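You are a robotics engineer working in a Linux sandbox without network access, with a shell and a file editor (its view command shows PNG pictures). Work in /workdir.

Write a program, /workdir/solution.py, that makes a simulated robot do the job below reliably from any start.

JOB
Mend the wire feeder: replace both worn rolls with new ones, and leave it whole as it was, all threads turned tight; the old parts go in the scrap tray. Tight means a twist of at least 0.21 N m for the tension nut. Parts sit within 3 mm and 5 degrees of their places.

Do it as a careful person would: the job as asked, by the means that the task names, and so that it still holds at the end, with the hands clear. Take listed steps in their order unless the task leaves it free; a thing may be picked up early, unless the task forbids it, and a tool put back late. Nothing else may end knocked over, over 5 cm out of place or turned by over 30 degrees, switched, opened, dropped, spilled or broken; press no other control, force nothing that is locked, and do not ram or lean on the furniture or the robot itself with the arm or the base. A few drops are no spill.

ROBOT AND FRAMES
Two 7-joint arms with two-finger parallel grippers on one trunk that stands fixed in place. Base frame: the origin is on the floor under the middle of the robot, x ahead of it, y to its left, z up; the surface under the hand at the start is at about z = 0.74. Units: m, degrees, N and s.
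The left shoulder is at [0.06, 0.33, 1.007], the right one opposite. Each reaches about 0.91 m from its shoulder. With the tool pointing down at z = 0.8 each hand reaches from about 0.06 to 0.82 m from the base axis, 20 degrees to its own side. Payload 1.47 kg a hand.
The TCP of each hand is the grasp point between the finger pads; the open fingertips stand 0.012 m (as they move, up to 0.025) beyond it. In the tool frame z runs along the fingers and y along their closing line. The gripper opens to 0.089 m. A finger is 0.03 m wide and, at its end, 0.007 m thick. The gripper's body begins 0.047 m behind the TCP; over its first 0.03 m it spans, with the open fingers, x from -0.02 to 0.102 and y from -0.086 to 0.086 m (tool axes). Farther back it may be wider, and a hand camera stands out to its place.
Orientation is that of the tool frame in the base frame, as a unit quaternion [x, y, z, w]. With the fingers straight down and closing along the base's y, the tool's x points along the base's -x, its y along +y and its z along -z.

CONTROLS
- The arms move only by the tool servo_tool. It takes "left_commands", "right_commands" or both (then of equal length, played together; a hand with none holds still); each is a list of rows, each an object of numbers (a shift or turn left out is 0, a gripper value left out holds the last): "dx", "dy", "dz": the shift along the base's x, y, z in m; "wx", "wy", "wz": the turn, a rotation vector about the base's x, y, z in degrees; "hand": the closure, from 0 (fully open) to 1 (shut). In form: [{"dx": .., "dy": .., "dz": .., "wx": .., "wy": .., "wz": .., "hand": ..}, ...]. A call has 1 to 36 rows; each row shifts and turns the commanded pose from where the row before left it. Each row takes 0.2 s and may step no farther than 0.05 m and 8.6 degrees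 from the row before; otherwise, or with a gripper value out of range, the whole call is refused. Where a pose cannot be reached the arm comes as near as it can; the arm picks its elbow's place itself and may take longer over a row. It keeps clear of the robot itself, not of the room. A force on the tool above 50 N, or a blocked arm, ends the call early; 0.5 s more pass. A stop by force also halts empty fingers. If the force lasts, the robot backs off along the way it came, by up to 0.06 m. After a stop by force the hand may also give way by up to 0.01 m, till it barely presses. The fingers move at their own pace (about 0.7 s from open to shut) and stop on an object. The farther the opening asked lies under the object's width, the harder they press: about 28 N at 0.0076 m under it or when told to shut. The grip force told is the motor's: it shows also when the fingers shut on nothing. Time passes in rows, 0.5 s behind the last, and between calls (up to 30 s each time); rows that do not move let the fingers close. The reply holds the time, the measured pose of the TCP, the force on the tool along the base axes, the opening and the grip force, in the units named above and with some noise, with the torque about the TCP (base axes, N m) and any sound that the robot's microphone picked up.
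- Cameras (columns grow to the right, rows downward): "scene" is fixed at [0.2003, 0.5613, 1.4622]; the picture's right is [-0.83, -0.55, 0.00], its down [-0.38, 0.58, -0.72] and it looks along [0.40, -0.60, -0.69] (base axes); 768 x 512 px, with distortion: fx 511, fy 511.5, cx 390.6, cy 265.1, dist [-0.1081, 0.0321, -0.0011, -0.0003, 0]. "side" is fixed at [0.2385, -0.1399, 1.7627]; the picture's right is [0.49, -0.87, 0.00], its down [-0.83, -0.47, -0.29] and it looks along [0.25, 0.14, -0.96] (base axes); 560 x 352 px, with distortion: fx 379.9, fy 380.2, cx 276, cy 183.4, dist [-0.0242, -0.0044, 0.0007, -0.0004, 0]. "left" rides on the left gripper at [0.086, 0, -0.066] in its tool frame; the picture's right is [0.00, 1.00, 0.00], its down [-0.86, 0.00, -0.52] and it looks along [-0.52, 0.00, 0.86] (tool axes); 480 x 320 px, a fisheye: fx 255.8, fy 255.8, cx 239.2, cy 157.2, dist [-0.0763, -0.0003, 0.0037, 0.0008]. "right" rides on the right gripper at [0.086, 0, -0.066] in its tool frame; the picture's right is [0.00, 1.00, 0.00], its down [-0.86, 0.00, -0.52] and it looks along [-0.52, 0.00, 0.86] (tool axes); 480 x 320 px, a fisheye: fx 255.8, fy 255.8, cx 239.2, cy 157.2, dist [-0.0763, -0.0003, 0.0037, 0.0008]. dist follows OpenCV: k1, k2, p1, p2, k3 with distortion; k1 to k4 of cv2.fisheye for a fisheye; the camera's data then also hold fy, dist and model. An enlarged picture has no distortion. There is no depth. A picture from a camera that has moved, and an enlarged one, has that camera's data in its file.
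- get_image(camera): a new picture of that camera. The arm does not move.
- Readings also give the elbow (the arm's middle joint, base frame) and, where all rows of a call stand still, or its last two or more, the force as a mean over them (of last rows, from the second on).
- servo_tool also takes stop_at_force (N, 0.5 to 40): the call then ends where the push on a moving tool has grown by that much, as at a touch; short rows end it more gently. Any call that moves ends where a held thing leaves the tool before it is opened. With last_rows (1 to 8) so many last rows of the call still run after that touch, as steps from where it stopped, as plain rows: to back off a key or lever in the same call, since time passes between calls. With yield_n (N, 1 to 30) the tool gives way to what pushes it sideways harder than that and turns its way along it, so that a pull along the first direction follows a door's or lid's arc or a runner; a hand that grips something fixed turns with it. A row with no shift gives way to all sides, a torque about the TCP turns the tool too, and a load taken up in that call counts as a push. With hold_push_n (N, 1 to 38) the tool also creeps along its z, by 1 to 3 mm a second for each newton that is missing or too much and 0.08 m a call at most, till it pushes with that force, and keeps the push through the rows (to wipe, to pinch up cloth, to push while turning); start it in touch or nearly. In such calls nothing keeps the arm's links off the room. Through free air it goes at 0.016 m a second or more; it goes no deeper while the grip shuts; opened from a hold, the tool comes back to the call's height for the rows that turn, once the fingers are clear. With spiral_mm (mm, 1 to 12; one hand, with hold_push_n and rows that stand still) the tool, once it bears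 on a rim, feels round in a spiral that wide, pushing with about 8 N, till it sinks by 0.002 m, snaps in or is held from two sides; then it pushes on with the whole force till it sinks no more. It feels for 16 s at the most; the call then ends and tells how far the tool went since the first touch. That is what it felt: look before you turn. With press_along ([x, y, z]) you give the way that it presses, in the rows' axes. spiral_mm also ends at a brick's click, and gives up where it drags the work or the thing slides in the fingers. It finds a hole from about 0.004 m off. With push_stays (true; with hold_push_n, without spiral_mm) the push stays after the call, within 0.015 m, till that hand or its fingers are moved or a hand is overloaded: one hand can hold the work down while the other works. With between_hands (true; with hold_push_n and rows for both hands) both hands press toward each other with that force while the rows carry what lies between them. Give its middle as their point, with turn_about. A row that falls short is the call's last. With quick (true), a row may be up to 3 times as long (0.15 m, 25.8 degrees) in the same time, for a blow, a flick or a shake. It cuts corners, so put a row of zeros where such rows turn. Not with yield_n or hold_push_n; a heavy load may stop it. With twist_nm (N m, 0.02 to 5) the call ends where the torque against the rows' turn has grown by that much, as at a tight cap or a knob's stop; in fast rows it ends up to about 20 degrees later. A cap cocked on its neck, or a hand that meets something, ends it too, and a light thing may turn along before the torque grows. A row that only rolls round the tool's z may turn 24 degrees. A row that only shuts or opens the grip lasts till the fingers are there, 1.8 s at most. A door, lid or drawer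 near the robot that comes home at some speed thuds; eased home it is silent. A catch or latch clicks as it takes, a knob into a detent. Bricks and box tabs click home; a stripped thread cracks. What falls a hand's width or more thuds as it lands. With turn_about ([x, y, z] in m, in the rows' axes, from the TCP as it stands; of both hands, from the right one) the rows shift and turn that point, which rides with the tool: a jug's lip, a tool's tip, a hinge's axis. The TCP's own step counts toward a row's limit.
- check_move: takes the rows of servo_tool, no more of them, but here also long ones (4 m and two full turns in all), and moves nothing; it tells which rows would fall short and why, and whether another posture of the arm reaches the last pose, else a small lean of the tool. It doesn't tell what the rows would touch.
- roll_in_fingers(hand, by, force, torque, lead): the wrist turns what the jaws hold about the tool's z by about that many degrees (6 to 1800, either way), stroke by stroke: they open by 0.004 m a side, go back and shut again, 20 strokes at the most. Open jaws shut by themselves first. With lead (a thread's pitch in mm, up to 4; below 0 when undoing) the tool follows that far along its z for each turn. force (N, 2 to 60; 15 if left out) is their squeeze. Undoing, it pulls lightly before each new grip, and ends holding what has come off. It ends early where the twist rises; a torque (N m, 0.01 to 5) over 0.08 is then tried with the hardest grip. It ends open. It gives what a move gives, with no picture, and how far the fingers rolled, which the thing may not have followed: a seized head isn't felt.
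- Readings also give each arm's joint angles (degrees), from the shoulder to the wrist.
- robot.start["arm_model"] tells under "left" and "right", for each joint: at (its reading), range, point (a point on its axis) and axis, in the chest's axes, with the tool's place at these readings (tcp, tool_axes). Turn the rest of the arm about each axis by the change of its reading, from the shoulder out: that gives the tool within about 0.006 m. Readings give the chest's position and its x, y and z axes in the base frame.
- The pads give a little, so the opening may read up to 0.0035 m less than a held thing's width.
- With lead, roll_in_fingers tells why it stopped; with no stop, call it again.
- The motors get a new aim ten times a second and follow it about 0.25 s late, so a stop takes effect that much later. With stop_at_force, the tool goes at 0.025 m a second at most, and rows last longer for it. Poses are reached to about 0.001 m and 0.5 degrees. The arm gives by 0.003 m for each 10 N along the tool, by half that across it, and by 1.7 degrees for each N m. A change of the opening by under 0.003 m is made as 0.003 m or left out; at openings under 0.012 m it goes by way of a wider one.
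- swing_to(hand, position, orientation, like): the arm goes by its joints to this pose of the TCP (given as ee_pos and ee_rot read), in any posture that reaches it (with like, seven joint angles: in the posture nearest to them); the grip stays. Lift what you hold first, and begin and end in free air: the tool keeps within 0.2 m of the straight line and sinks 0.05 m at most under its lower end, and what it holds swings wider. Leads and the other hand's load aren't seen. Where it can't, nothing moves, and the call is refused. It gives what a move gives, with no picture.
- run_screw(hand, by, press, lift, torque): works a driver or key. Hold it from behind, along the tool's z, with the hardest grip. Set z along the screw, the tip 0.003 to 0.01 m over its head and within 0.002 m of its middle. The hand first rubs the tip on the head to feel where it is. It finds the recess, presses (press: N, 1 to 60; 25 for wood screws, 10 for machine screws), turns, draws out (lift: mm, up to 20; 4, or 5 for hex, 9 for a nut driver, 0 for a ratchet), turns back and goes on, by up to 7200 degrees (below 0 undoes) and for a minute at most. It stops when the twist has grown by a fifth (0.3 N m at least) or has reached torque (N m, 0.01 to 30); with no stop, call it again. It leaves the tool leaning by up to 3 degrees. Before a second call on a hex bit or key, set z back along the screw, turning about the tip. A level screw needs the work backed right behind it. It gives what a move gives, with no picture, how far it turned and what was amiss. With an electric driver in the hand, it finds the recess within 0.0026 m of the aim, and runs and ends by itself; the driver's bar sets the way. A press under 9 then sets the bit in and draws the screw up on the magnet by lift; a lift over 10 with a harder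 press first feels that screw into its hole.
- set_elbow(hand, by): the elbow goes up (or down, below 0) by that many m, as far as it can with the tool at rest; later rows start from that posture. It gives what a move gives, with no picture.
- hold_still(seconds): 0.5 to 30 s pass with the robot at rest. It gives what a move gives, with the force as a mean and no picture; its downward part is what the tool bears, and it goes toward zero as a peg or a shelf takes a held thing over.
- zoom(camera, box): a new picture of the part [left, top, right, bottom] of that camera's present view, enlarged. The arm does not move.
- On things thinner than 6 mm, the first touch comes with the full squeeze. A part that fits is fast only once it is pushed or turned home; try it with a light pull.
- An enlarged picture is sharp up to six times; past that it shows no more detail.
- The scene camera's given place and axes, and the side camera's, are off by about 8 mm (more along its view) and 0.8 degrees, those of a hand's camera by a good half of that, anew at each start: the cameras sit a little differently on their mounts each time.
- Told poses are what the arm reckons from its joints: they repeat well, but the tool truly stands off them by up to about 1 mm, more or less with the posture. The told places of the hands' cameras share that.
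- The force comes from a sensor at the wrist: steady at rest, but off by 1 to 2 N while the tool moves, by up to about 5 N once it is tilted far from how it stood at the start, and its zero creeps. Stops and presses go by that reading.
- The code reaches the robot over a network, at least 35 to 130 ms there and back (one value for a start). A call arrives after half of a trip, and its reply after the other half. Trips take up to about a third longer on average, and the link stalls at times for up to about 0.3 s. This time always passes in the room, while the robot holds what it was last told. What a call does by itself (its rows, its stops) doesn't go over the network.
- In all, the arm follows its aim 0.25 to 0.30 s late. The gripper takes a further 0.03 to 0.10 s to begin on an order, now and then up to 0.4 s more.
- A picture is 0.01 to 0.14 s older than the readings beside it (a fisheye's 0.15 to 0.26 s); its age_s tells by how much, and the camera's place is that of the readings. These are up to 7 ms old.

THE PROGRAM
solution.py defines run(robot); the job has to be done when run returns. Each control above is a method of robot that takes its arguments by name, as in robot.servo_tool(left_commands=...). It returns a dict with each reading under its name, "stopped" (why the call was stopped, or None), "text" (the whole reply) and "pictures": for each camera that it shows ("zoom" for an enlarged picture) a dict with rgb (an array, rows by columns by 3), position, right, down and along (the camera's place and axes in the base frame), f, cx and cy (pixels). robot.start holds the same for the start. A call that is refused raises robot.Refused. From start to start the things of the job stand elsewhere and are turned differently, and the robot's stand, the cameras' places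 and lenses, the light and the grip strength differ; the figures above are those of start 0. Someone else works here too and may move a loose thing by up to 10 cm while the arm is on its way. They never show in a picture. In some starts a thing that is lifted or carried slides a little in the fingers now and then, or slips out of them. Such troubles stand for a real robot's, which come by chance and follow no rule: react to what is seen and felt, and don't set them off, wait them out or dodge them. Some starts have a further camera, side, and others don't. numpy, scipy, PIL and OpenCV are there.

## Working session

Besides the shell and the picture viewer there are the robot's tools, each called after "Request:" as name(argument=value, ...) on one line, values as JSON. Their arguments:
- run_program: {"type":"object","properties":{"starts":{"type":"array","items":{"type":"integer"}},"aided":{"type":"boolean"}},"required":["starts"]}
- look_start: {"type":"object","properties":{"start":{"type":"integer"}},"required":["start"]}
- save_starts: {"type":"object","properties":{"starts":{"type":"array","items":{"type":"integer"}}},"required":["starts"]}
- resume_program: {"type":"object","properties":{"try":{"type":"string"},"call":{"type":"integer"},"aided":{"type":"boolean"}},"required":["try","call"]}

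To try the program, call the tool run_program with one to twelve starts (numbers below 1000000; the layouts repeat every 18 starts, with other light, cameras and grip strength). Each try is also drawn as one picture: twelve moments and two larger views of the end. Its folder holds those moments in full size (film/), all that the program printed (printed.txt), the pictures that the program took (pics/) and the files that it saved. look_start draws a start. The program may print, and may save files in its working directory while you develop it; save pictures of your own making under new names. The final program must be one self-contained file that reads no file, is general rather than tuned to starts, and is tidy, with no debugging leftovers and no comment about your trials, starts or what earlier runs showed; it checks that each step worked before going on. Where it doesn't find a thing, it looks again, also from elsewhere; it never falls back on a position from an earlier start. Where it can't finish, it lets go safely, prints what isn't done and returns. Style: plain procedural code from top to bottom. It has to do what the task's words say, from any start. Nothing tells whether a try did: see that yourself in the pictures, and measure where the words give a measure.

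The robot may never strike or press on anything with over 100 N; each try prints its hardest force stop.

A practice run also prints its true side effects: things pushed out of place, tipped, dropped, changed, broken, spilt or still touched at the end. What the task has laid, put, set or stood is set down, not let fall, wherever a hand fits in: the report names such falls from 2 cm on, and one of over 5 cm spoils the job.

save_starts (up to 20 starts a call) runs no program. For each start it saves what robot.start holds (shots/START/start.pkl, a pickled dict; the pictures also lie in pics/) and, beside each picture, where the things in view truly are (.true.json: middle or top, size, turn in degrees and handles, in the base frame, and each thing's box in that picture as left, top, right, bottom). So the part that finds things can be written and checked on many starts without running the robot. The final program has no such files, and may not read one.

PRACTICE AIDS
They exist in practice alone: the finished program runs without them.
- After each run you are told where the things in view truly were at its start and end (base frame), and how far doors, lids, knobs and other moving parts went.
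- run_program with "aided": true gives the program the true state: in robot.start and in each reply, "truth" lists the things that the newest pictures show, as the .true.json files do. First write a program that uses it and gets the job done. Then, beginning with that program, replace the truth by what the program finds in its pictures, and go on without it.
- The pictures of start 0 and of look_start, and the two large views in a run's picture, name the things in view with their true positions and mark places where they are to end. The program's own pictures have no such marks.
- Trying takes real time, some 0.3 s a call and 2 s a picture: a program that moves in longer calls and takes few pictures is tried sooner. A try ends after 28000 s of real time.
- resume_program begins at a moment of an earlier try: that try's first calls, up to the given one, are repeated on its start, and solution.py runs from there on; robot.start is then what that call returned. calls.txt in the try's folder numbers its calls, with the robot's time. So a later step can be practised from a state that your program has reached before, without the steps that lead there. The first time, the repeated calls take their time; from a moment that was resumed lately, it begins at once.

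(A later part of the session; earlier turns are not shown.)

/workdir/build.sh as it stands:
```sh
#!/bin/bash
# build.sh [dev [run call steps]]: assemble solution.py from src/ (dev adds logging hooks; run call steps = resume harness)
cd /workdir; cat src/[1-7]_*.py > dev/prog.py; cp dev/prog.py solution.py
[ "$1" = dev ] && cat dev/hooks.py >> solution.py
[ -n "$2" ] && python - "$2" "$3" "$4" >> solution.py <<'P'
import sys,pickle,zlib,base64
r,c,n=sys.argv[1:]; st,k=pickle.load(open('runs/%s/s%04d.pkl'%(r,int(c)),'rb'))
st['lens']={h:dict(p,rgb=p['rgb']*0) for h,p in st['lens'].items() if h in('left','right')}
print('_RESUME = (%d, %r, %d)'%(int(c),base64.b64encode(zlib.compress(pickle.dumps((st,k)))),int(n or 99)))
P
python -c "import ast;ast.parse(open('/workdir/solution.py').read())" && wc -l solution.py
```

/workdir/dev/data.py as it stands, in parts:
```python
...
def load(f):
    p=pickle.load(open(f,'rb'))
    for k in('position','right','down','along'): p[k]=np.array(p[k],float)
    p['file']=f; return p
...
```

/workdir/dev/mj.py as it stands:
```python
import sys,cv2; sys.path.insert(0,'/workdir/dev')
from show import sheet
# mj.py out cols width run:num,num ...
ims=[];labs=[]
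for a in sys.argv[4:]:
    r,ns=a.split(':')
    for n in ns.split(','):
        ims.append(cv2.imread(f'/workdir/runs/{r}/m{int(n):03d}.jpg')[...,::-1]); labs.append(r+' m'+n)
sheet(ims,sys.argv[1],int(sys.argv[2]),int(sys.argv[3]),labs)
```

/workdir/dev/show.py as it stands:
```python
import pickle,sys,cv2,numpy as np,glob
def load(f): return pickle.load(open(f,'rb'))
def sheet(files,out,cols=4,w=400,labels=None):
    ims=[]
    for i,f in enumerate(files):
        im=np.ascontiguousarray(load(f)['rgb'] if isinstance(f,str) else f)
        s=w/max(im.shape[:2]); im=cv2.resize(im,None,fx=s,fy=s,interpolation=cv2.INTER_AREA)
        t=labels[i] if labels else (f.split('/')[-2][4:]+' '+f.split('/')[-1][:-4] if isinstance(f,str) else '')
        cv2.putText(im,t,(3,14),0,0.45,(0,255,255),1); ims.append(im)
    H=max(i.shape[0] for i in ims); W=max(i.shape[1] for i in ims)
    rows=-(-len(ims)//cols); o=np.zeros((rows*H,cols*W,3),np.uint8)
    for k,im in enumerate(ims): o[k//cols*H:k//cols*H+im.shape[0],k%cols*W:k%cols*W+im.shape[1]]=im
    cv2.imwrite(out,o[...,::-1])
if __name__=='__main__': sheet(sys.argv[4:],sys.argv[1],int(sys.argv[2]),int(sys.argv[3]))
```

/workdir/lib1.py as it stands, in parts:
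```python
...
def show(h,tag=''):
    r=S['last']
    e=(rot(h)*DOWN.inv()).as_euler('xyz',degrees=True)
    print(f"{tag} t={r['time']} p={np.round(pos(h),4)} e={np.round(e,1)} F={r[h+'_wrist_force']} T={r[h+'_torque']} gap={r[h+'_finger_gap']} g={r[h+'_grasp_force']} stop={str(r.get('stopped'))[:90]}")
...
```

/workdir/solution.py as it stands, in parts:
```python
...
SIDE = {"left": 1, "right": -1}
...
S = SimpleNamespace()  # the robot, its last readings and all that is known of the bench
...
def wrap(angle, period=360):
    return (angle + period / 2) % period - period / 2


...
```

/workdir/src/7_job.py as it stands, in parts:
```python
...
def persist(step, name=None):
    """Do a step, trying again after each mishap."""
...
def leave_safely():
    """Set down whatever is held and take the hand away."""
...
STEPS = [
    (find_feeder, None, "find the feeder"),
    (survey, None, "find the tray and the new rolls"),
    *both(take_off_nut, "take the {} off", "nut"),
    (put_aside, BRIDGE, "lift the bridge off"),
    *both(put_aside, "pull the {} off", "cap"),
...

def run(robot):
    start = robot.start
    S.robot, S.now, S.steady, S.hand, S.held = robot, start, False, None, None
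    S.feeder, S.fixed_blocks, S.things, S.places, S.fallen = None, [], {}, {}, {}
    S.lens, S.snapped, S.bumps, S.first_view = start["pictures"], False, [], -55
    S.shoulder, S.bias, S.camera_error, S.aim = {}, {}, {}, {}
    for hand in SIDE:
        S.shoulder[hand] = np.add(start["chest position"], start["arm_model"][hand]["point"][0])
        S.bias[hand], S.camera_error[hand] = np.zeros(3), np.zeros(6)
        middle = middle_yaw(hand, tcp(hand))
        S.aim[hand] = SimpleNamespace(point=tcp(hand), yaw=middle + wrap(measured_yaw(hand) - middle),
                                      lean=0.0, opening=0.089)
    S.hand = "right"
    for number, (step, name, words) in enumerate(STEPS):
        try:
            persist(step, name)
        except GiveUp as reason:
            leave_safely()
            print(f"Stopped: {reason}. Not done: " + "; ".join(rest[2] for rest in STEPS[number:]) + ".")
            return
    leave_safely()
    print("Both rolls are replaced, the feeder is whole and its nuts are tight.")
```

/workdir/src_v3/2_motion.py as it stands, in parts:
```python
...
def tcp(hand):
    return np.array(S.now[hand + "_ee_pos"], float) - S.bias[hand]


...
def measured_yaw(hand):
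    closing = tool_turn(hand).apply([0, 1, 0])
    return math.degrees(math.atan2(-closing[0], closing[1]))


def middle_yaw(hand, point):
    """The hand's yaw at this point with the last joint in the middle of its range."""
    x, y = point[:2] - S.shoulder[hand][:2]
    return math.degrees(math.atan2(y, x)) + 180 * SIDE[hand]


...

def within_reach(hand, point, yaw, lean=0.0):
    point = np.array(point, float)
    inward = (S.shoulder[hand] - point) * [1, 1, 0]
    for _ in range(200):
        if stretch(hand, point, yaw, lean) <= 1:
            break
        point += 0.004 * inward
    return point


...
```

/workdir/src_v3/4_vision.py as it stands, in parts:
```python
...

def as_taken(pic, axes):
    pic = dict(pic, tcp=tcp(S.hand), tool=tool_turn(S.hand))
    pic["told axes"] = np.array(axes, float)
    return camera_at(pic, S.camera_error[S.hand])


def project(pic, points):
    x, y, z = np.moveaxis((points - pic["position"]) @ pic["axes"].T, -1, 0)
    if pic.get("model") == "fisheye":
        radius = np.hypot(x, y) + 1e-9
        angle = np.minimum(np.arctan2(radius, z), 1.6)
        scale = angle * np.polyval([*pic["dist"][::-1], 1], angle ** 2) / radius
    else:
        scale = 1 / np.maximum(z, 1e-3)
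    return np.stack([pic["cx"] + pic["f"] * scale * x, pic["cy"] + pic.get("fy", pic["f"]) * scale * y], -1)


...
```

```bash
cd /workdir; ls runs/002_start8 runs/002_start8/pics | head -50; ls runs/003_start0/pics | head -20; cat runs/002_start8/printed.txt | head -20
```

```text
runs/002_start8:
calls.txt
film
film.png
pics
printed.txt
solution.py

runs/002_start8/pics:
000_left.json
000_left.png
000_right.json
000_right.png
000_scene.json
000_scene.png
000_side.json
000_side.png
001_zoom.json
001_zoom.png
002_zoom.json
002_zoom.png
003_zoom.json
003_zoom.png
004_zoom.json
004_zoom.png
005_zoom.json
005_zoom.png
006_zoom.json
006_zoom.png
007_zoom.json
007_zoom.png
000_left.json
000_left.png
000_right.json
000_right.png
000_scene.json
000_scene.png
000_side.json
000_side.png
003_left.json
003_left.png
004_zoom.json
004_zoom.png
007_zoom.json
007_zoom.png
{'position': array([ 0.1785, -0.0489,  1.7055]), 'right': array([-0.0875, -0.9962,  0.    ]), 'down': array([-0.9206,  0.0808, -0.3821]), 'along': array([ 0.3807, -0.0334, -0.9241]), 'f': 1583.0, 'cx': 404.6, 'cy': 673.7, 'age_s': 0.034, 'rgb': (512, 768, 3)}
2.49 times; it has an f, cx and cy of its own
{'position': array([ 0.1785, -0.0489,  1.7055]), 'right': array([-0.0875, -0.9962,  0.    ]), 'down': array([-0.9206,  0.0808, -0.3821]), 'along': array([ 0.3807, -0.0334, -0.9241]), 'f': 3295.1, 'cx': 795.9, 'cy': 1265.6, 'age_s': 0.027, 'rgb': (512, 768, 3)}
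5.18 times; it has an f, cx and cy of its own
{'position': array([ 0.1785, -0.0489,  1.7055]), 'right': array([-0.0875, -0.9962,  0.    ]), 'down': array([-0.9206,  0.0808, -0.3821]), 'along': array([ 0.3807, -0.0334, -0.9241]), 'f': 3303.9, 'cx': 82.6, 'cy': 1267.7, 'age_s': 0.031, 'rgb': (512, 768, 3)}
5.19 times; it has an f, cx and cy of its own
{'position': array([ 0.1785, -0.0489,  1.7055]), 'right': array([-0.0875, -0.9962,  0.    ]), 'down': array([-0.9206,  0.0808, -0.3821]), 'along': array([ 0.3807, -0.0334, -0.9241]), 'f': 3329.5, 'cx': 797.3, 'cy': 875.7, 'age_s': 0.014, 'rgb': (512, 768, 3)}
5.23 times; it has an f, cx and cy of its own
{'position': array([ 0.1785, -0.0489,  1.7055]), 'right': array([-0.0875, -0.9962,  0.    ]), 'down': array([-0.9206,  0.0808, -0.3821]), 'along': array([ 0.3807, -0.0334, -0.9241]), 'f': 3335.5, 'cx': 82.1, 'cy': 876.3, 'age_s': 0.041, 'rgb': (512, 768, 3)}
5.24 times; it has an f, cx and cy of its own
{'position': array([ 0.1785, -0.0489,  1.7055]), 'right': array([-0.0875, -0.9962,  0.    ]), 'down': array([-0.9206,  0.0808, -0.3821]), 'along': array([ 0.3807, -0.0334, -0.9241]), 'f': 2164.2, 'cx': 351.6, 'cy': 221.8, 'age_s': 0.024, 'rgb': (512, 768, 3)}
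3.40 times; it has an f, cx and cy of its own
{'position': array([ 0.1785, -0.0489,  1.7055]), 'right': array([-0.0875, -0.9962,  0.    ]), 'down': array([-0.9206,  0.0808, -0.3821]), 'along': array([ 0.3807, -0.0334, -0.9241]), 'f': 4609.9, 'cx': 1483.4, 'cy': 182.6, 'age_s': 0.041, 'rgb': (512, 768, 3)}
7.24 times; it has an f, cx and cy of its own
```

View /workdir/runs/002_start8/pics/001_zoom.png

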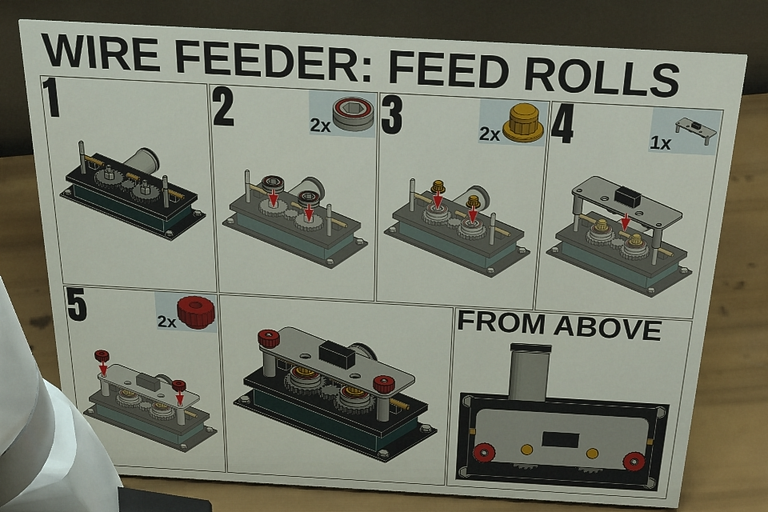

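```bash
cd /workdir; grep -E "m[0-9]{3} (left|right) new roll q[1-9]" runs/0[2-4]*/log.txt | awk -F'[][]' '{split($2,a," "); if (a[6]>20) print}' | cut -c1-150 | head -30; grep -l "DROP.*new roll" runs/0*/log.txt; grep -c . /dev/null; cat dev/slips.py | head -30
```

```text
runs/030_start118/log.txt:2095   m025 left new roll q1.38 [  0.372   -0.3024   0.7579 180.083    0.      90.    ] d [-0.4 -0.4 -1.2  0.1  0.   0. ]
runs/030_start118/log.txt:2114   m027 left new roll q1.68 [  0.3731  -0.302    0.7603 180.4767   0.      90.    ] d [ 0.1 -0.   0.4 -0.   0.   0. ]
runs/030_start118/log.txt:2132   m029 left new roll q1.20 [ 0.3867 -0.3016  0.7587  0.8147  0.     90.    ] d [-0.1  0.3 -0.8 -0.   0.   0. ]
runs/031_start118/log.txt:2095   m016 left new roll q1.42 [  0.3725  -0.3019   0.7599 180.2174   0.      90.    ] d [-0.  -0.  -0.1 -0.   0.   0. ]
runs/031_start118/log.txt:2104   m017 left new roll q2.04 [  0.3728  -0.3026   0.7603 180.5706   0.      90.    ] d [ 0.3 -0.7  0.3  0.4  0.   0. ]
runs/031_start118/log.txt:2110   m018 left new roll q2.04 [  0.3728  -0.3027   0.7601 180.5408   0.      90.    ] d [ 0.2 -0.1  0.1 -0.   0.   0. ]
runs/031_start118/log.txt:2139   m020 left new roll q1.75 [ 0.4055 -0.2939  0.76   74.8312  0.     90.    ] d [-0.  -0.  -0.   0.1  0.   0. ]
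runs/031_start118/log.txt:2150   m021 left new roll q2.02 [ 0.4052 -0.2943  0.7604 74.657   0.     90.    ] d [-0.3 -0.4  0.4 -0.2  0.   0. ]
runs/031_start118/log.txt:2156   m022 left new roll q1.89 [ 0.4052 -0.2945  0.7603 74.9613  0.     90.    ] d [0.2 0.3 0.3 0.3 0.  0. ]
runs/035_start203/log.txt:956   m024 left new roll q2.05 [  0.6783  -0.0013   0.76   343.6207   0.      90.    ] d [ 0.   0.  -0.   0.1  0.   0. ]
runs/035_start203/log.txt:1004   m025 left new roll q1.98 [  0.6734  -0.0216   0.7599 -12.6749   0.      90.    ] d [-0.1 -0.  -0.  -0.2  0.   0. ]
runs/035_start203/log.txt:1026   m026 left new roll q2.13 [  0.6726  -0.0206   0.7601 347.485    0.      90.    ] d [-0.1  0.1  0.1  0.2  0.   0. ]
runs/035_start203/log.txt:1052   m027 left new roll q1.83 [  0.658   -0.0172   0.7601 167.4162   0.      90.    ] d [ 0.   0.1  0.1 -0.2  0.   0. ]
runs/035_start203/log.txt:1083   m028 left new roll q1.41 [  0.6574  -0.016    0.76   167.6504   0.      90.    ] d [ 0.  -0.1  0.   0.2  0.   0. ]
runs/035_start203/log.txt:1119   m029 left new roll q1.85 [  0.6582  -0.0151   0.76   168.0966   0.      90.    ] d [ 0.1 -0.1  0.1  0.   0.   0. ]
runs/035_start203/log.txt:1142   m030 left new roll q2.01 [  0.6731  -0.0179   0.76   -12.181    0.      90.    ] d [-0.1  0.   0.   0.   0.   0. ]
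runs/035_start203/log.txt:1176   m031 left new roll q1.98 [  0.6776   0.0012   0.7599 -11.3428   0.      90.    ] d [ 0. -0. -0. -0.  0.  0.]
runs/035_start203/log.txt:1217   m032 left new roll q1.93 [  0.6722  -0.0272   0.76   -10.3714   0.      90.    ] d [ 0.  0. -0. -0.  0.  0.]
runs/035_start203/log.txt:1236   m033 left new roll q2.11 [  0.6708  -0.0281   0.7605 -10.2514   0.      90.    ] d [-1.4 -0.9  0.5  0.1  0.   0. ]
runs/035_start203/log.txt:1241   m034 left new roll q2.00 [  0.6714  -0.028    0.7605 -10.2018   0.      90.    ] d [1.  0.2 0.5 0.  0.  0. ]
runs/035_start203/log.txt:1276   m037 left new roll q1.62 [  0.3666  -0.0461   0.7599 295.2662   0.      90.    ] d [-0.1  0.  -0.  -0.5  0.   0. ]
runs/035_start203/log.txt:1300   m039 left new roll q1.72 [  0.3593  -0.0323   0.76   114.4722   0.      90.    ] d [ 0.   0.   0.  -0.1  0.   0. ]
runs/035_start203/log.txt:1326   m041 left new roll q1.69 [  0.3597  -0.0312   0.76   114.2004   0.      90.    ] d [0. 0. 0. 0. 0. 0.]
runs/035_start203/log.txt:1355   m043 left new roll q1.68 [  0.3607  -0.0306   0.7601 114.2614   0.      90.    ] d [-0.  -0.1  0.1 -0.   0.   0. ]
runs/037_start203/log.txt:674   m003 left new roll q1.03 [ 0.6928  0.0549  0.7599 90.2534  0.     90.    ] d [-0.1  0.  -0.   0.1  0.   0. ]
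runs/028_start118/log.txt
runs/035_start203/log.txt
runs/036_start203/log.txt
runs/037_start203/log.txt
runs/039_start204/log.txt
0
import sys,glob,re
for f in sorted(sum([glob.glob(f'/workdir/runs/{r}_start*/log.txt') for r in sys.argv[1:]],[])):
    L=open(f).read().split('\n')
    for i,l in enumerate(L):
        if '> recover' in l:
            prev=[x for x in L[max(0,i-4):i] if 'drift' not in x][-2:]
            nxt=[x for x in L[i:] if '< search' in x or 'let_go' in x][:1]
            print(f.split('/')[-2][4:],'|',' | '.join(re.sub(r'\s+',' ',x)[:95] for x in prev+[l]+nxt))
```

```bash
cd /workdir; python dev/mj.py /tmp/a.png 4 300 035_start203:24,25,26,27,28,29,30,31,37,39,41,43; grep -E "new roll" runs/035_start203/log.txt | grep -E "m0(2[4-9]|3|4[0-5])" | cut -c1-110 | head -5
```

```text
956   m024 left new roll q2.05 [  0.6783  -0.0013   0.76   343.6207   0.      90.    ] d [ 0.   0.  -0.   0.1 
1004   m025 left new roll q1.98 [  0.6734  -0.0216   0.7599 -12.6749   0.      90.    ] d [-0.1 -0.  -0.  -0.2
1026   m026 left new roll q2.13 [  0.6726  -0.0206   0.7601 347.485    0.      90.    ] d [-0.1  0.1  0.1  0.2
1052   m027 left new roll q1.83 [  0.658   -0.0172   0.7601 167.4162   0.      90.    ] d [ 0.   0.1  0.1 -0.2
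1083   m028 left new roll q1.41 [  0.6574  -0.016    0.76   167.6504   0.      90.    ] d [ 0.  -0.1  0.   0.2
```

View /tmp/a.png

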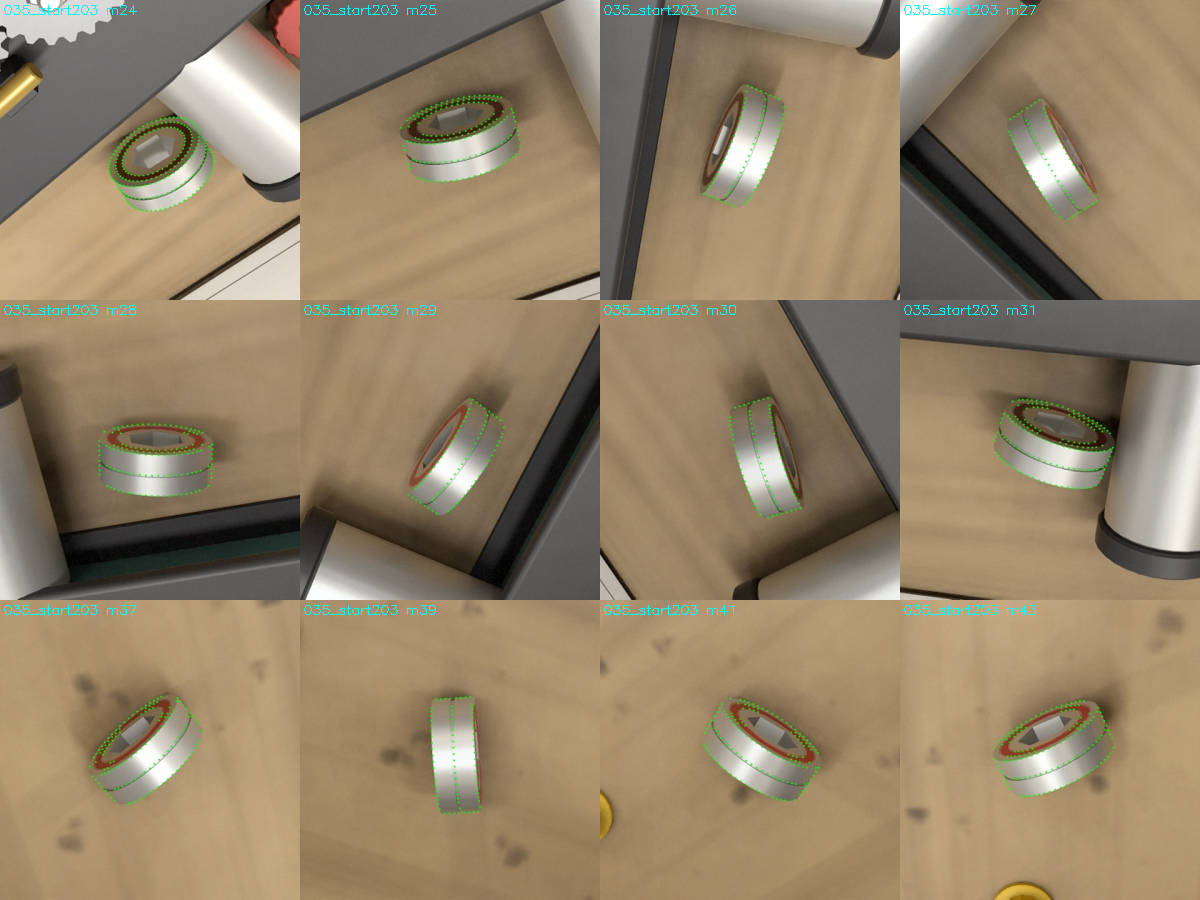

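```bash
cd /workdir; ./build.sh; python - <<'E'
import ast,re,collections
src=open('solution.py').read(); t=ast.parse(src)
names=collections.Counter(n.id for n in ast.walk(t) if isinstance(n,ast.Name) and isinstance(n.ctx,ast.Load))
for n in t.body:
    if isinstance(n,ast.FunctionDef):
        if not names[n.name]: print('unused function',n.name)
        loads={x.id for x in ast.walk(n) if isinstance(x,ast.Name) and isinstance(x.ctx,ast.Load)}
        stores={x.id for x in ast.walk(n) if isinstance(x,ast.Name) and isinstance(x.ctx,ast.Store)}|{a.arg for a in n.args.args}
        if stores-loads-{'_'}: print('unused local',n.name,stores-loads-{'_'})
        if not ast.get_docstring(n) and len(n.body)>2: print('no doc',n.name,len(n.body))
    if isinstance(n,ast.Assign):
        for x in ast.walk(n.targets[0]):
            if isinstance(x,ast.Name) and not names[x.id]: print('unused const',x.id)
at=collections.Counter((x.attr,type(x.ctx).__name__) for x in ast.walk(t) if isinstance(x,ast.Attribute) and isinstance(x.value,ast.Name) and x.value.id=='S')
print([a for a,c in at if c=='Store' and not at[a,'Load']])
print(max(map(len,src.split('\n'))), re.findall(r'open\(|pickle|truth|TODO|debug|trial run|start \d',src))
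print([l.strip() for l in src.split('\n') if '  # ' in l or l.startswith('# ') and '----' not in l])
E
```

```text
1477 solution.py
no doc circle 3
no doc line 3
unused local is_red {'blue'}
unused local is_rusty {'blue'}
unused local is_yellow {'red'}
no doc turned 3
no doc within_reach 4
no doc as_taken 3
no doc project 3
no doc gradients_of 3
no doc in_tray 3
unused function run
unused local run {'words'}
no doc run 10
[]
120 []
['S = SimpleNamespace()  # the robot, its last readings and all that is known of the bench', '# An edge is (points, tangents, side). Side 1 shows only where it faces the camera,', '# -1 only where it faces away, 0 always.', "POST, SHAFT = np.array([-0.024, 0.092]), np.array([-0.016, 0.04])  # left ones, from the plate's middle", '# width: between the jaws; half: half the footprint; grip: the TCP over the top when gripped;', "# seat: the top's height on the feeder; lead: the way from there till it is free;", '# period: the turn after which it is the same again (0 if round); rim: the depth of its widest edge;', '# edges: what shows of it when upright; match: the share of those that a picture has to show;', '# lies: the tilts at which it can rest; profile and rings: radius and depth of its corners and other', '# circles; waist: the depth at which it is gripped when it has tumbled.', "PITCH = 0.00125  # of the nuts' thread", 'THREAD = 0.0075  # a nut rises so far from tight till it is free', 'TIGHT = 0.31  # N m, the twist aimed at', 'ENOUGH = 0.255  # N m, where the pads slip before that; over the 0.21 asked by more than the readings scatter', "# Blocks that stand for the feeder's fixed parts: x, y, half length in x, in y, height of the top.", '(-0.002, 0, 0.064, 0.126, 0.757), (-0.003, 0, 0.053, 0.11, DECK),  # base and deck', '(-0.016, 0, 0.029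, 0.069, 0.794),  # gears', '(0.004, 0.093, 0.003, 0.03, 0.805), (0.004, -0.093, 0.003, 0.03, 0.805),  # outer wire guides', '(0.004, 0, 0.003, 0.016, 0.805),  # middle wire guide', '(-0.024, 0.092, 0.004, 0.004, 0.853), (-0.024, -0.092, 0.004, 0.004, 0.853),  # posts', '(-0.016, 0.04, 0.004, 0.004, 0.817), (-0.016, -0.04, 0.004, 0.004, 0.817),  # shafts', '(0.082, 0.04, 0.033, 0.022, 0.79),  # motor', "(-0.43, 0, 0.1, 0.8, 0.0),  # the floor beyond the table's front edge", 'legs = 1 + int(abs(yaw - aim.yaw) // 70)  # the elbow wanders off in a long turn of the wrist', "return point + across * (lowest - point[2]) / across[2] if lowest > point[2] else point  # by the pads' corner", 'from_behind = name == BRIDGE and abs(wrap(yaw - pose[3])) > 90  # the fingers would hide its holes', 'elif BRIDGE in (name, other) and pose[2] < DECK + 0.005:  # a part could get lost under the bridge', 'sight[2] *= abs(sight[2]) > 0.25  # a face that is seen at a glance shows nothing', 'coloured = 0 if kind.colour is is_steel else 0.3  # steel on edge mirrors the table', 'last, S.first_view = S.things.get(name), S.first_view + 55  # no search begins as the one before it', 'S.bias[S.hand] += (calibrate(place) - place) * [1, 1, 0]  # so both hands reckon in one frame', 'jaws(kind_of(name).width + 0.012 if name else 0.089)  # the fingers may have shut on a shaft or post']
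```

```bash
cd /workdir; python - <<'E'
import glob,json,collections
c=collections.Counter(); fs=[]
for f in glob.glob('runs/*/pics/000_left.json')+glob.glob('runs/*/pics/000_right.json')+glob.glob('shots/*/pics/000_left.json'):
    d=json.load(open(f)); c[d.get('model'),len(d.get('dist',[])),round(d['cx']/20),round(d['cy']/20)]+=1; fs.append(d['f'])
print(c,min(fs),max(fs))
E
python - <<'E'
def sub(p,a,b):
    s=open(p).read(); assert s.count(a)==1,a
    open(p,'w').write(s.replace(a,b))
P='/workdir/src/'
sub(P+'2_motion.py','def within_reach(hand, point, yaw, lean=0.0):\n','def within_reach(hand, point, yaw, lean=0.0):\n    """The point, drawn toward the shoulder till the hand can get there."""\n')
sub(P+'4_vision.py','def as_taken(pic, axes):\n','def as_taken(pic, axes):\n    """A picture with the pose that the working hand and its camera have now."""\n')
sub(P+'4_vision.py','def project(pic, points):\n','def project(pic, points):\n    """The pixels at which these base-frame points show."""\n')
s=open(P+'7_job.py').read()
a=s.index('def run(robot):')
s=s[:a]+'''def set_up(robot):
    """Begin with nothing known but the robot itself."""
    start = robot.start
    S.robot, S.now, S.lens = robot, start, start["pictures"]
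    S.hand, S.held = "right", None  # the working hand, and what it holds
    S.steady, S.snapped = False, False  # whether the arms are at rest; whether a cap was heard to snap
    S.feeder, S.fixed_blocks = None, []
    S.things, S.places = {}, {}  # where each thing was last seen; where each part belongs
    S.fallen, S.bumps = {}, []  # parts that slipped and weren't set down since; grips that failed
    S.first_view = -55
    S.shoulder, S.bias, S.camera_error, S.aim = {}, {}, {}, {}
    for hand in SIDE:
        S.shoulder[hand] = np.add(start["chest position"], start["arm_model"][hand]["point"][0])
        S.bias[hand], S.camera_error[hand] = np.zeros(3), np.zeros(6)
        middle = middle_yaw(hand, tcp(hand))
        S.aim[hand] = SimpleNamespace(point=tcp(hand), yaw=middle + wrap(measured_yaw(hand) - middle),
                                      lean=0.0, opening=0.089)


def run(robot):
    set_up(robot)
    for number, (step, name, _) in enumerate(STEPS):
        try:
            persist(step, name)
        except GiveUp as reason:
            leave_safely()
            print(f"Stopped: {reason}. Not done: " + "; ".join(words for _, _, words in STEPS[number:]) + ".")
            return
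    leave_safely()
    print("Both rolls are replaced, the feeder is whole and its nuts are tight.")
'''
open(P+'7_job.py','w').write(s)
E
./build.sh; tail -5 solution.py
```

```text
Counter({('fisheye', 4, 12, 8): 228}) 255.8 255.8
1488 solution.py
            leave_safely()
            print(f"Stopped: {reason}. Not done: " + "; ".join(words for _, _, words in STEPS[number:]) + ".")
            return
    leave_safely()
    print("Both rolls are replaced, the feeder is whole and its nuts are tight.")
```

Request:
run_program(starts=[7199,7200,7201,7202,7203,7204,7205,7206,7207,7208,7209,7210])

```text
start 7199: the program ran to its end; ended at 1505 s after 1081 calls; force stops 0; side effects: none; picture: runs/045_start7199/film.png
truly, at the start (base frame, m): new roll middle [0.622, 0.149, 0.747], turned 36.0 degrees; new roll middle [0.44, 0.097, 0.747], turned 131.0 degrees; pressure bridge middle [0.581, -0.05, 0.821], turned -90.0 degrees; roll cap middle [0.565, -0.01, 0.817], turned -90.0 degrees; roll cap middle [0.565, -0.09, 0.817], turned -90.0 degrees; tension nut middle [0.557, 0.042, 0.844], turned -90.0 degrees; tension nut middle [0.557, -0.142, 0.844], turned -90.0 degrees; worn roll middle [0.565, -0.01, 0.801], turned -90.0 degrees; worn roll middle [0.565, -0.09, 0.801], turned -90.0 degrees; scrap top [0.536, -0.307, 0.744], turned -118.0 degrees; scrap tray middle [0.536, -0.307, 0.757], turned -118.0 degrees
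truly, at the end (base frame, m): new roll middle [0.565, -0.09, 0.801], turned -90.0 degrees; new roll middle [0.565, -0.01, 0.801], turned -150.0 degrees; pressure bridge middle [0.581, -0.05, 0.821], turned -90.0 degrees; roll cap middle [0.565, -0.01, 0.817], turned 0.0 degrees; roll cap middle [0.565, -0.09, 0.817], turned 0.0 degrees; tension nut middle [0.557, 0.042, 0.844], turned -157.0 degrees; tension nut middle [0.557, -0.142, 0.844], turned 160.0 degrees; worn roll middle [0.519, -0.334, 0.751], turned 62.0 degrees; worn roll middle [0.548, -0.28, 0.751], turned -118.0 degrees; scrap top [0.536, -0.307, 0.744], turned -118.0 degrees; scrap tray middle [0.536, -0.307, 0.757], turned -118.0 degrees
Trying again: the left new roll isn't where it was.
Both rolls are replaced, the feeder is whole and its nuts are tight.

start 7200: the program ran to its end; ended at 1527 s after 1071 calls; force stops 0; side effects: none; picture: runs/045_start7200/film.png
truly, at the start (base frame, m): new roll middle [0.434, -0.05, 0.747], turned -115.0 degrees; new roll middle [0.433, 0.267, 0.747], turned -46.0 degrees; pressure bridge middle [0.581, -0.05, 0.821], turned -90.0 degrees; roll cap middle [0.565, -0.01, 0.817], turned -90.0 degrees; roll cap middle [0.565, -0.09, 0.817], turned -90.0 degrees; tension nut middle [0.557, 0.042, 0.844], turned -90.0 degrees; tension nut middle [0.557, -0.142, 0.844], turned -90.0 degrees; worn roll middle [0.565, -0.01, 0.801], turned -90.0 degrees; worn roll middle [0.565, -0.09, 0.801], turned -90.0 degrees; scrap top [0.501, -0.328, 0.744], turned -67.0 degrees; scrap tray middle [0.501, -0.328, 0.757], turned -67.0 degrees; leaflet middle [0.838, -0.03, 0.873], turned -104.0 degrees
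truly, at the end (base frame, m): new roll middle [0.565, -0.01, 0.801], turned 30.0 degrees; new roll middle [0.565, -0.09, 0.801], turned 150.0 degrees; pressure bridge middle [0.581, -0.049, 0.821], turned -90.0 degrees; roll cap middle [0.565, -0.01, 0.817], turned 105.0 degrees; roll cap middle [0.565, -0.09, 0.817], turned 107.0 degrees; tension nut middle [0.557, 0.042, 0.844], turned 64.0 degrees; tension nut middle [0.557, -0.142, 0.844], turned 127.0 degrees; worn roll middle [0.489, -0.301, 0.751], turned 113.0 degrees; worn roll middle [0.512, -0.355, 0.751], turned 113.0 degrees; scrap top [0.501, -0.328, 0.744], turned -67.0 degrees; scrap tray middle [0.501, -0.328, 0.757], turned -67.0 degrees
Trying again: the right cap slipped out of the fingers.
Both rolls are replaced, the feeder is whole and its nuts are tight.

start 7201: the program ran to its end; ended at 1496 s after 1017 calls; force stops 0; side effects: none; picture: runs/045_start7201/film.png
truly, at the start (base frame, m): new roll middle [0.518, 0.037, 0.747], turned 170.0 degrees; new roll middle [0.638, 0.238, 0.747], turned 86.0 degrees; pressure bridge middle [0.681, 0.05, 0.821], turned -90.0 degrees; roll cap middle [0.665, 0.09, 0.817], turned -90.0 degrees; roll cap middle [0.665, 0.01, 0.817], turned -90.0 degrees; tension nut middle [0.657, 0.142, 0.844], turned -90.0 degrees; tension nut middle [0.657, -0.042, 0.844], turned -90.0 degrees; worn roll middle [0.665, 0.09, 0.801], turned -90.0 degrees; worn roll middle [0.665, 0.01, 0.801], turned -90.0 degrees; scrap top [0.584, -0.214, 0.744], turned -125.0 degrees; scrap tray middle [0.584, -0.214, 0.757], turned -125.0 degrees
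truly, at the end (base frame, m): new roll middle [0.665, 0.09, 0.801], turned 30.0 degrees; new roll middle [0.665, 0.01, 0.801], turned -150.0 degrees; pressure bridge middle [0.681, 0.05, 0.821], turned -90.0 degrees; roll cap middle [0.665, 0.09, 0.817], turned 60.0 degrees; roll cap middle [0.665, 0.01, 0.817], turned -45.0 degrees; tension nut middle [0.657, 0.142, 0.844], turned 131.0 degrees; tension nut middle [0.657, -0.042, 0.844], turned -151.0 degrees; worn roll middle [0.564, -0.238, 0.751], turned -126.0 degrees; worn roll middle [0.598, -0.189, 0.751], turned 54.0 degrees; scrap top [0.584, -0.214, 0.744], turned -125.0 degrees
Both rolls are replaced, the feeder is whole and its nuts are tight.

start 7202: the program ran to its end; ended at 1521 s after 1044 calls; force stops 0; side effects: none; picture: runs/045_start7202/film.png
truly, at the start (base frame, m): new roll middle [0.635, 0.097, 0.747], turned 113.0 degrees; new roll middle [0.369, -0.045, 0.747], turned -113.0 degrees; pressure bridge middle [0.531, -0.05, 0.821], turned -90.0 degrees; roll cap middle [0.515, -0.01, 0.817], turned -90.0 degrees; roll cap middle [0.515, -0.09, 0.817], turned -90.0 degrees; tension nut middle [0.507, 0.042, 0.844], turned -90.0 degrees; tension nut middle [0.507, -0.142, 0.844], turned -90.0 degrees; worn roll middle [0.515, -0.01, 0.801], turned -90.0 degrees; worn roll middle [0.515, -0.09, 0.801], turned -90.0 degrees; scrap top [0.544, -0.349, 0.744], turned -80.0 degrees; scrap tray middle [0.544, -0.349, 0.757], turned -80.0 degrees
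truly, at the end (base frame, m): new roll middle [0.515, -0.09, 0.801], turned 150.0 degrees; new roll middle [0.515, -0.01, 0.801], turned 30.0 degrees; pressure bridge middle [0.531, -0.05, 0.821], turned -90.0 degrees; roll cap middle [0.515, -0.01, 0.817], turned 90.0 degrees; roll cap middle [0.515, -0.09, 0.817], turned 0.0 degrees; tension nut middle [0.507, 0.042, 0.844], turned 83.0 degrees; tension nut middle [0.507, -0.142, 0.844], turned -115.0 degrees; worn roll middle [0.537, -0.319, 0.751], turned 103.0 degrees; worn roll middle [0.55, -0.381, 0.751], turned -84.0 degrees; scrap top [0.544, -0.349, 0.744], turned -80.0 degrees; scrap tray middle [0.544, -0.349, 0.757], turned -80.0 degrees
Trying again: the pressure bridge slipped out of the fingers.
Both rolls are replaced, the feeder is whole and its nuts are tight.

start 7203: the program ran to its end; ended at 1535 s after 1024 calls; force stops 0; side effects: none; picture: runs/045_start7203/film.png
truly, at the start (base frame, m): new roll middle [0.557, 0.308, 0.747], turned 132.0 degrees; new roll middle [0.465, 0.123, 0.747], turned -134.0 degrees; pressure bridge middle [0.581, 0.0, 0.821], turned -90.0 degrees; roll cap middle [0.565, 0.04, 0.817], turned -90.0 degrees; roll cap middle [0.565, -0.04, 0.817], turned -90.0 degrees; tension nut middle [0.557, 0.092, 0.844], turned -90.0 degrees; tension nut middle [0.557, -0.092, 0.844], turned -90.0 degrees; worn roll middle [0.565, 0.04, 0.801], turned -90.0 degrees; worn roll middle [0.565, -0.04, 0.801], turned -90.0 degrees; scrap top [0.609, -0.242, 0.744], turned -117.0 degrees; scrap tray middle [0.609, -0.242, 0.757], turned -117.0 degrees; leaflet middle [0.792, 0.137, 0.873], turned -78.0 degrees
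truly, at the end (base frame, m): new roll middle [0.565, -0.04, 0.801], turned -29.0 degrees; new roll middle [0.565, 0.04, 0.801], turned -30.0 degrees; pressure bridge middle [0.581, 0.0, 0.821], turned -90.0 degrees; roll cap middle [0.565, 0.04, 0.817], turned 0.0 degrees; roll cap middle [0.565, -0.04, 0.817], turned 0.0 degrees; tension nut middle [0.557, 0.092, 0.844], turned 110.0 degrees; tension nut middle [0.557, -0.092, 0.844], turned 153.0 degrees; worn roll middle [0.594, -0.269, 0.751], turned 63.0 degrees; worn roll middle [0.622, -0.215, 0.751], turned 63.0 degrees; scrap top [0.609, -0.242, 0.744], turned -117.0 degrees
Trying again: the right new roll isn't where it was.
Both rolls are replaced, the feeder is whole and its nuts are tight.

start 7204: the program ran to its end; ended at 1389 s after 1018 calls; force stops 0; side effects: none; picture: runs/045_start7204/film.png
truly, at the start (base frame, m): new roll middle [0.649, 0.323, 0.747], turned -13.0 degrees; new roll middle [0.533, 0.384, 0.747], turned 6.0 degrees; pressure bridge middle [0.531, 0.05, 0.821], turned -90.0 degrees; roll cap middle [0.515, 0.09, 0.817], turned -90.0 degrees; roll cap middle [0.515, 0.01, 0.817], turned -90.0 degrees; tension nut middle [0.507, 0.142, 0.844], turned -90.0 degrees; tension nut middle [0.507, -0.042, 0.844], turned -90.0 degrees; worn roll middle [0.515, 0.09, 0.801], turned -90.0 degrees; worn roll middle [0.515, 0.01, 0.801], turned -90.0 degrees; scrap top [0.595, -0.201, 0.744], turned -82.0 degrees; scrap tray middle [0.595, -0.201, 0.757], turned -82.0 degrees
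truly, at the end (base frame, m): new roll middle [0.515, 0.01, 0.801], turned -150.0 degrees; new roll middle [0.515, 0.09, 0.801], turned 30.0 degrees; pressure bridge middle [0.531, 0.05, 0.821], turned -90.0 degrees; roll cap middle [0.515, 0.09, 0.817], turned -15.0 degrees; roll cap middle [0.515, 0.01, 0.817], turned 0.0 degrees; tension nut middle [0.507, 0.142, 0.844], turned -110.0 degrees; tension nut middle [0.507, -0.042, 0.844], turned 54.0 degrees; worn roll middle [0.59, -0.173, 0.751], turned -82.0 degrees; worn roll middle [0.6, -0.234, 0.751], turned -82.0 degrees; scrap top [0.595, -0.201, 0.744], turned -82.0 degrees
Both rolls are replaced, the feeder is whole and its nuts are tight.

start 7205: the program ran to its end; ended at 1445 s after 1044 calls; force stops 0; side effects: none; picture: runs/045_start7205/film.png
truly, at the start (base frame, m): new roll middle [0.522, 0.265, 0.747], turned -171.0 degrees; new roll middle [0.674, 0.135, 0.747], turned -163.0 degrees; pressure bridge middle [0.581, 0.0, 0.821], turned -90.0 degrees; roll cap middle [0.565, 0.04, 0.817], turned -90.0 degrees; roll cap middle [0.565, -0.04, 0.817], turned -90.0 degrees; tension nut middle [0.557, 0.092, 0.844], turned -90.0 degrees; tension nut middle [0.557, -0.092, 0.844], turned -90.0 degrees; worn roll middle [0.565, 0.04, 0.801], turned -90.0 degrees; worn roll middle [0.565, -0.04, 0.801], turned -90.0 degrees; scrap top [0.546, -0.282, 0.744], turned -65.0 degrees; scrap tray middle [0.546, -0.282, 0.757], turned -65.0 degrees
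truly, at the end (base frame, m): new roll middle [0.565, 0.04, 0.801], turned 31.0 degrees; new roll middle [0.565, -0.04, 0.801], turned -90.0 degrees; pressure bridge middle [0.58, 0.0, 0.821], turned -90.0 degrees; roll cap middle [0.565, 0.04, 0.817], turned 90.0 degrees; roll cap middle [0.565, -0.04, 0.817], turned 15.0 degrees; tension nut middle [0.557, 0.092, 0.844], turned -92.0 degrees; tension nut middle [0.557, -0.092, 0.844], turned 94.0 degrees; worn roll middle [0.532, -0.255, 0.751], turned -66.0 degrees; worn roll middle [0.557, -0.31, 0.751], turned -65.0 degrees; scrap top [0.546, -0.282, 0.744], turned -65.0 degrees; scrap tray middle [0.546, -0.282, 0.757], turned -65.0 degrees
Both rolls are replaced, the feeder is whole and its nuts are tight.

start 7206: the program ran to its end; ended at 1492 s after 1015 calls; force stops 0; side effects: none; picture: runs/045_start7206/film.png
truly, at the start (base frame, m): new roll middle [0.546, -0.096, 0.747], turned -6.0 degrees; new roll middle [0.597, 0.15, 0.747], turned -35.0 degrees; pressure bridge middle [0.681, 0.0, 0.821], turned -90.0 degrees; roll cap middle [0.665, 0.04, 0.817], turned -90.0 degrees; roll cap middle [0.665, -0.04, 0.817], turned -90.0 degrees; tension nut middle [0.657, 0.092, 0.844], turned -90.0 degrees; tension nut middle [0.657, -0.092, 0.844], turned -90.0 degrees; worn roll middle [0.665, 0.04, 0.801], turned -90.0 degrees; worn roll middle [0.665, -0.04, 0.801], turned -90.0 degrees; scrap top [0.774, -0.271, 0.744], turned -69.0 degrees
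truly, at the end (base frame, m): new roll middle [0.665, 0.04, 0.801], turned -150.0 degrees; new roll middle [0.665, -0.04, 0.801], turned -30.0 degrees; pressure bridge middle [0.681, 0.0, 0.821], turned -90.0 degrees; roll cap middle [0.665, 0.04, 0.817], turned 0.0 degrees; roll cap middle [0.665, -0.04, 0.817], turned 0.0 degrees; tension nut middle [0.657, 0.092, 0.844], turned 146.0 degrees; tension nut middle [0.657, -0.092, 0.844], turned -159.0 degrees; worn roll middle [0.761, -0.242, 0.751], turned 111.0 degrees; worn roll middle [0.783, -0.3, 0.751], turned 111.0 degrees; scrap top [0.774, -0.271, 0.744], turned -69.0 degrees
Both rolls are replaced, the feeder is whole and its nuts are tight.

start 7207: the program ran to its end; ended at 1557 s after 1085 calls; force stops 0; side effects: none; picture: runs/045_start7207/film.png
truly, at the start (base frame, m): new roll middle [0.662, 0.389, 0.747], turned -57.0 degrees; new roll middle [0.626, 0.269, 0.747], turned -134.0 degrees; pressure bridge middle [0.631, 0.05, 0.821], turned -90.0 degrees; roll cap middle [0.615, 0.09, 0.817], turned -90.0 degrees; tension nut middle [0.607, 0.142, 0.844], turned -90.0 degrees; tension nut middle [0.607, -0.042, 0.844], turned -90.0 degrees; worn roll middle [0.615, 0.09, 0.801], turned -90.0 degrees; worn roll middle [0.615, 0.01, 0.801], turned -90.0 degrees; scrap top [0.723, -0.207, 0.744], turned -121.0 degrees
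truly, at the end (base frame, m): new roll middle [0.615, 0.01, 0.801], turned -30.0 degrees; new roll middle [0.615, 0.09, 0.801], turned -91.0 degrees; pressure bridge middle [0.631, 0.05, 0.821], turned -90.0 degrees; roll cap middle [0.615, 0.09, 0.817], turned 60.0 degrees; roll cap middle [0.615, 0.01, 0.817], turned 165.0 degrees; tension nut middle [0.607, 0.142, 0.844], turned 101.0 degrees; tension nut middle [0.607, -0.042, 0.844], turned -147.0 degrees; worn roll middle [0.704, -0.233, 0.751], turned 59.0 degrees; worn roll middle [0.735, -0.182, 0.751], turned -121.0 degrees; scrap top [0.723, -0.207, 0.744], turned -121.0 degrees
Trying again: the pressure bridge isn't where it was.
Both rolls are replaced, the feeder is whole and its nuts are tight.

start 7208: the program ran to its end; ended at 1549 s after 1099 calls; force stops 0; side effects: none; picture: runs/045_start7208/film.png
truly, at the start (base frame, m): new roll middle [0.584, 0.122, 0.747], turned -117.0 degrees; new roll middle [0.554, 0.205, 0.747], turned -29.0 degrees; pressure bridge middle [0.531, -0.1, 0.821], turned -90.0 degrees; roll cap middle [0.515, -0.06, 0.817], turned -90.0 degrees; roll cap middle [0.515, -0.14, 0.817], turned -90.0 degrees; tension nut middle [0.507, -0.008, 0.844], turned -90.0 degrees; tension nut middle [0.507, -0.192, 0.844], turned -90.0 degrees; worn roll middle [0.515, -0.06, 0.801], turned -90.0 degrees; worn roll middle [0.515, -0.14, 0.801], turned -90.0 degrees; scrap top [0.568, -0.323, 0.744], turned -79.0 degrees; scrap tray middle [0.568, -0.323, 0.757], turned -79.0 degrees
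truly, at the end (base frame, m): new roll middle [0.515, -0.059, 0.801], turned 90.0 degrees; new roll middle [0.515, -0.14, 0.801], turned 31.0 degrees; pressure bridge middle [0.532, -0.1, 0.821], turned -90.0 degrees; roll cap middle [0.515, -0.06, 0.817], turned -59.0 degrees; roll cap middle [0.515, -0.14, 0.817], turned 0.0 degrees; tension nut middle [0.507, -0.008, 0.844], turned 160.0 degrees; tension nut middle [0.507, -0.192, 0.844], turned 140.0 degrees; worn roll middle [0.56, -0.295, 0.751], turned -84.0 degrees; worn roll middle [0.572, -0.353, 0.751], turned -79.0 degrees; scrap top [0.568, -0.323, 0.744], turned -79.0 degrees; scrap tray middle [0.568, -0.323, 0.757], turned -79.0 degrees
Trying again: the right worn roll slipped out of the fingers.
Trying again: the right new roll slipped out of the fingers.
Both rolls are replaced, the feeder is whole and its nuts are tight.

start 7209: the program ran to its end; ended at 1376 s after 1004 calls; force stops 0; side effects: none; picture: runs/045_start7209/film.png
truly, at the start (base frame, m): new roll middle [0.516, 0.338, 0.747], turned -178.0 degrees; new roll middle [0.652, 0.286, 0.747], turned 25.0 degrees; pressure bridge middle [0.581, 0.05, 0.821], turned -90.0 degrees; roll cap middle [0.565, 0.09, 0.817], turned -90.0 degrees; roll cap middle [0.565, 0.01, 0.817], turned -90.0 degrees; tension nut middle [0.557, 0.142, 0.844], turned -90.0 degrees; tension nut middle [0.557, -0.042, 0.844], turned -90.0 degrees; worn roll middle [0.565, 0.09, 0.801], turned -90.0 degrees; worn roll middle [0.565, 0.01, 0.801], turned -90.0 degrees; scrap top [0.659, -0.199, 0.744], turned -101.0 degrees
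truly, at the end (base frame, m): new roll middle [0.565, 0.09, 0.801], turned -150.0 degrees; new roll middle [0.565, 0.01, 0.801], turned 31.0 degrees; pressure bridge middle [0.581, 0.05, 0.821], turned -90.0 degrees; roll cap middle [0.565, 0.09, 0.817], turned 90.0 degrees; roll cap middle [0.565, 0.01, 0.817], turned 0.0 degrees; tension nut middle [0.557, 0.142, 0.844], turned 71.0 degrees; tension nut middle [0.557, -0.042, 0.844], turned 83.0 degrees; worn roll middle [0.651, -0.229, 0.751], turned -100.0 degrees; worn roll middle [0.662, -0.17, 0.751], turned 79.0 degrees; scrap top [0.659, -0.199, 0.744], turned -101.0 degrees
Both rolls are replaced, the feeder is whole and its nuts are tight.

start 7210: the program ran to its end; ended at 1283 s after 975 calls; force stops 0; side effects: none; picture: runs/045_start7210/film.png
truly, at the start (base frame, m): new roll middle [0.673, 0.035, 0.747], turned 159.0 degrees; new roll middle [0.576, 0.318, 0.747], turned -159.0 degrees; pressure bridge middle [0.581, 0.1, 0.821], turned -90.0 degrees; roll cap middle [0.565, 0.14, 0.817], turned -90.0 degrees; roll cap middle [0.565, 0.06, 0.817], turned -90.0 degrees; tension nut middle [0.557, 0.192, 0.844], turned -90.0 degrees; tension nut middle [0.557, 0.008, 0.844], turned -90.0 degrees; worn roll middle [0.565, 0.14, 0.801], turned -90.0 degrees; worn roll middle [0.565, 0.06, 0.801], turned -90.0 degrees; scrap top [0.552, -0.16, 0.744], turned -57.0 degrees; scrap tray middle [0.552, -0.16, 0.757], turned -57.0 degrees
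truly, at the end (base frame, m): new roll middle [0.565, 0.141, 0.801], turned -150.0 degrees; new roll middle [0.565, 0.06, 0.801], turned -150.0 degrees; pressure bridge middle [0.581, 0.1, 0.821], turned -90.0 degrees; roll cap middle [0.565, 0.14, 0.817], turned 0.0 degrees; roll cap middle [0.565, 0.06, 0.817], turned 1.0 degrees; tension nut middle [0.557, 0.192, 0.844], turned 131.0 degrees; tension nut middle [0.557, 0.008, 0.844], turned -23.0 degrees; worn roll middle [0.534, -0.137, 0.751], turned -57.0 degrees; worn roll middle [0.566, -0.185, 0.751], turned 122.0 degrees; scrap top [0.552, -0.16, 0.744], turned -57.0 degrees
Both rolls are replaced, the feeder is whole and its nuts are tight.
```

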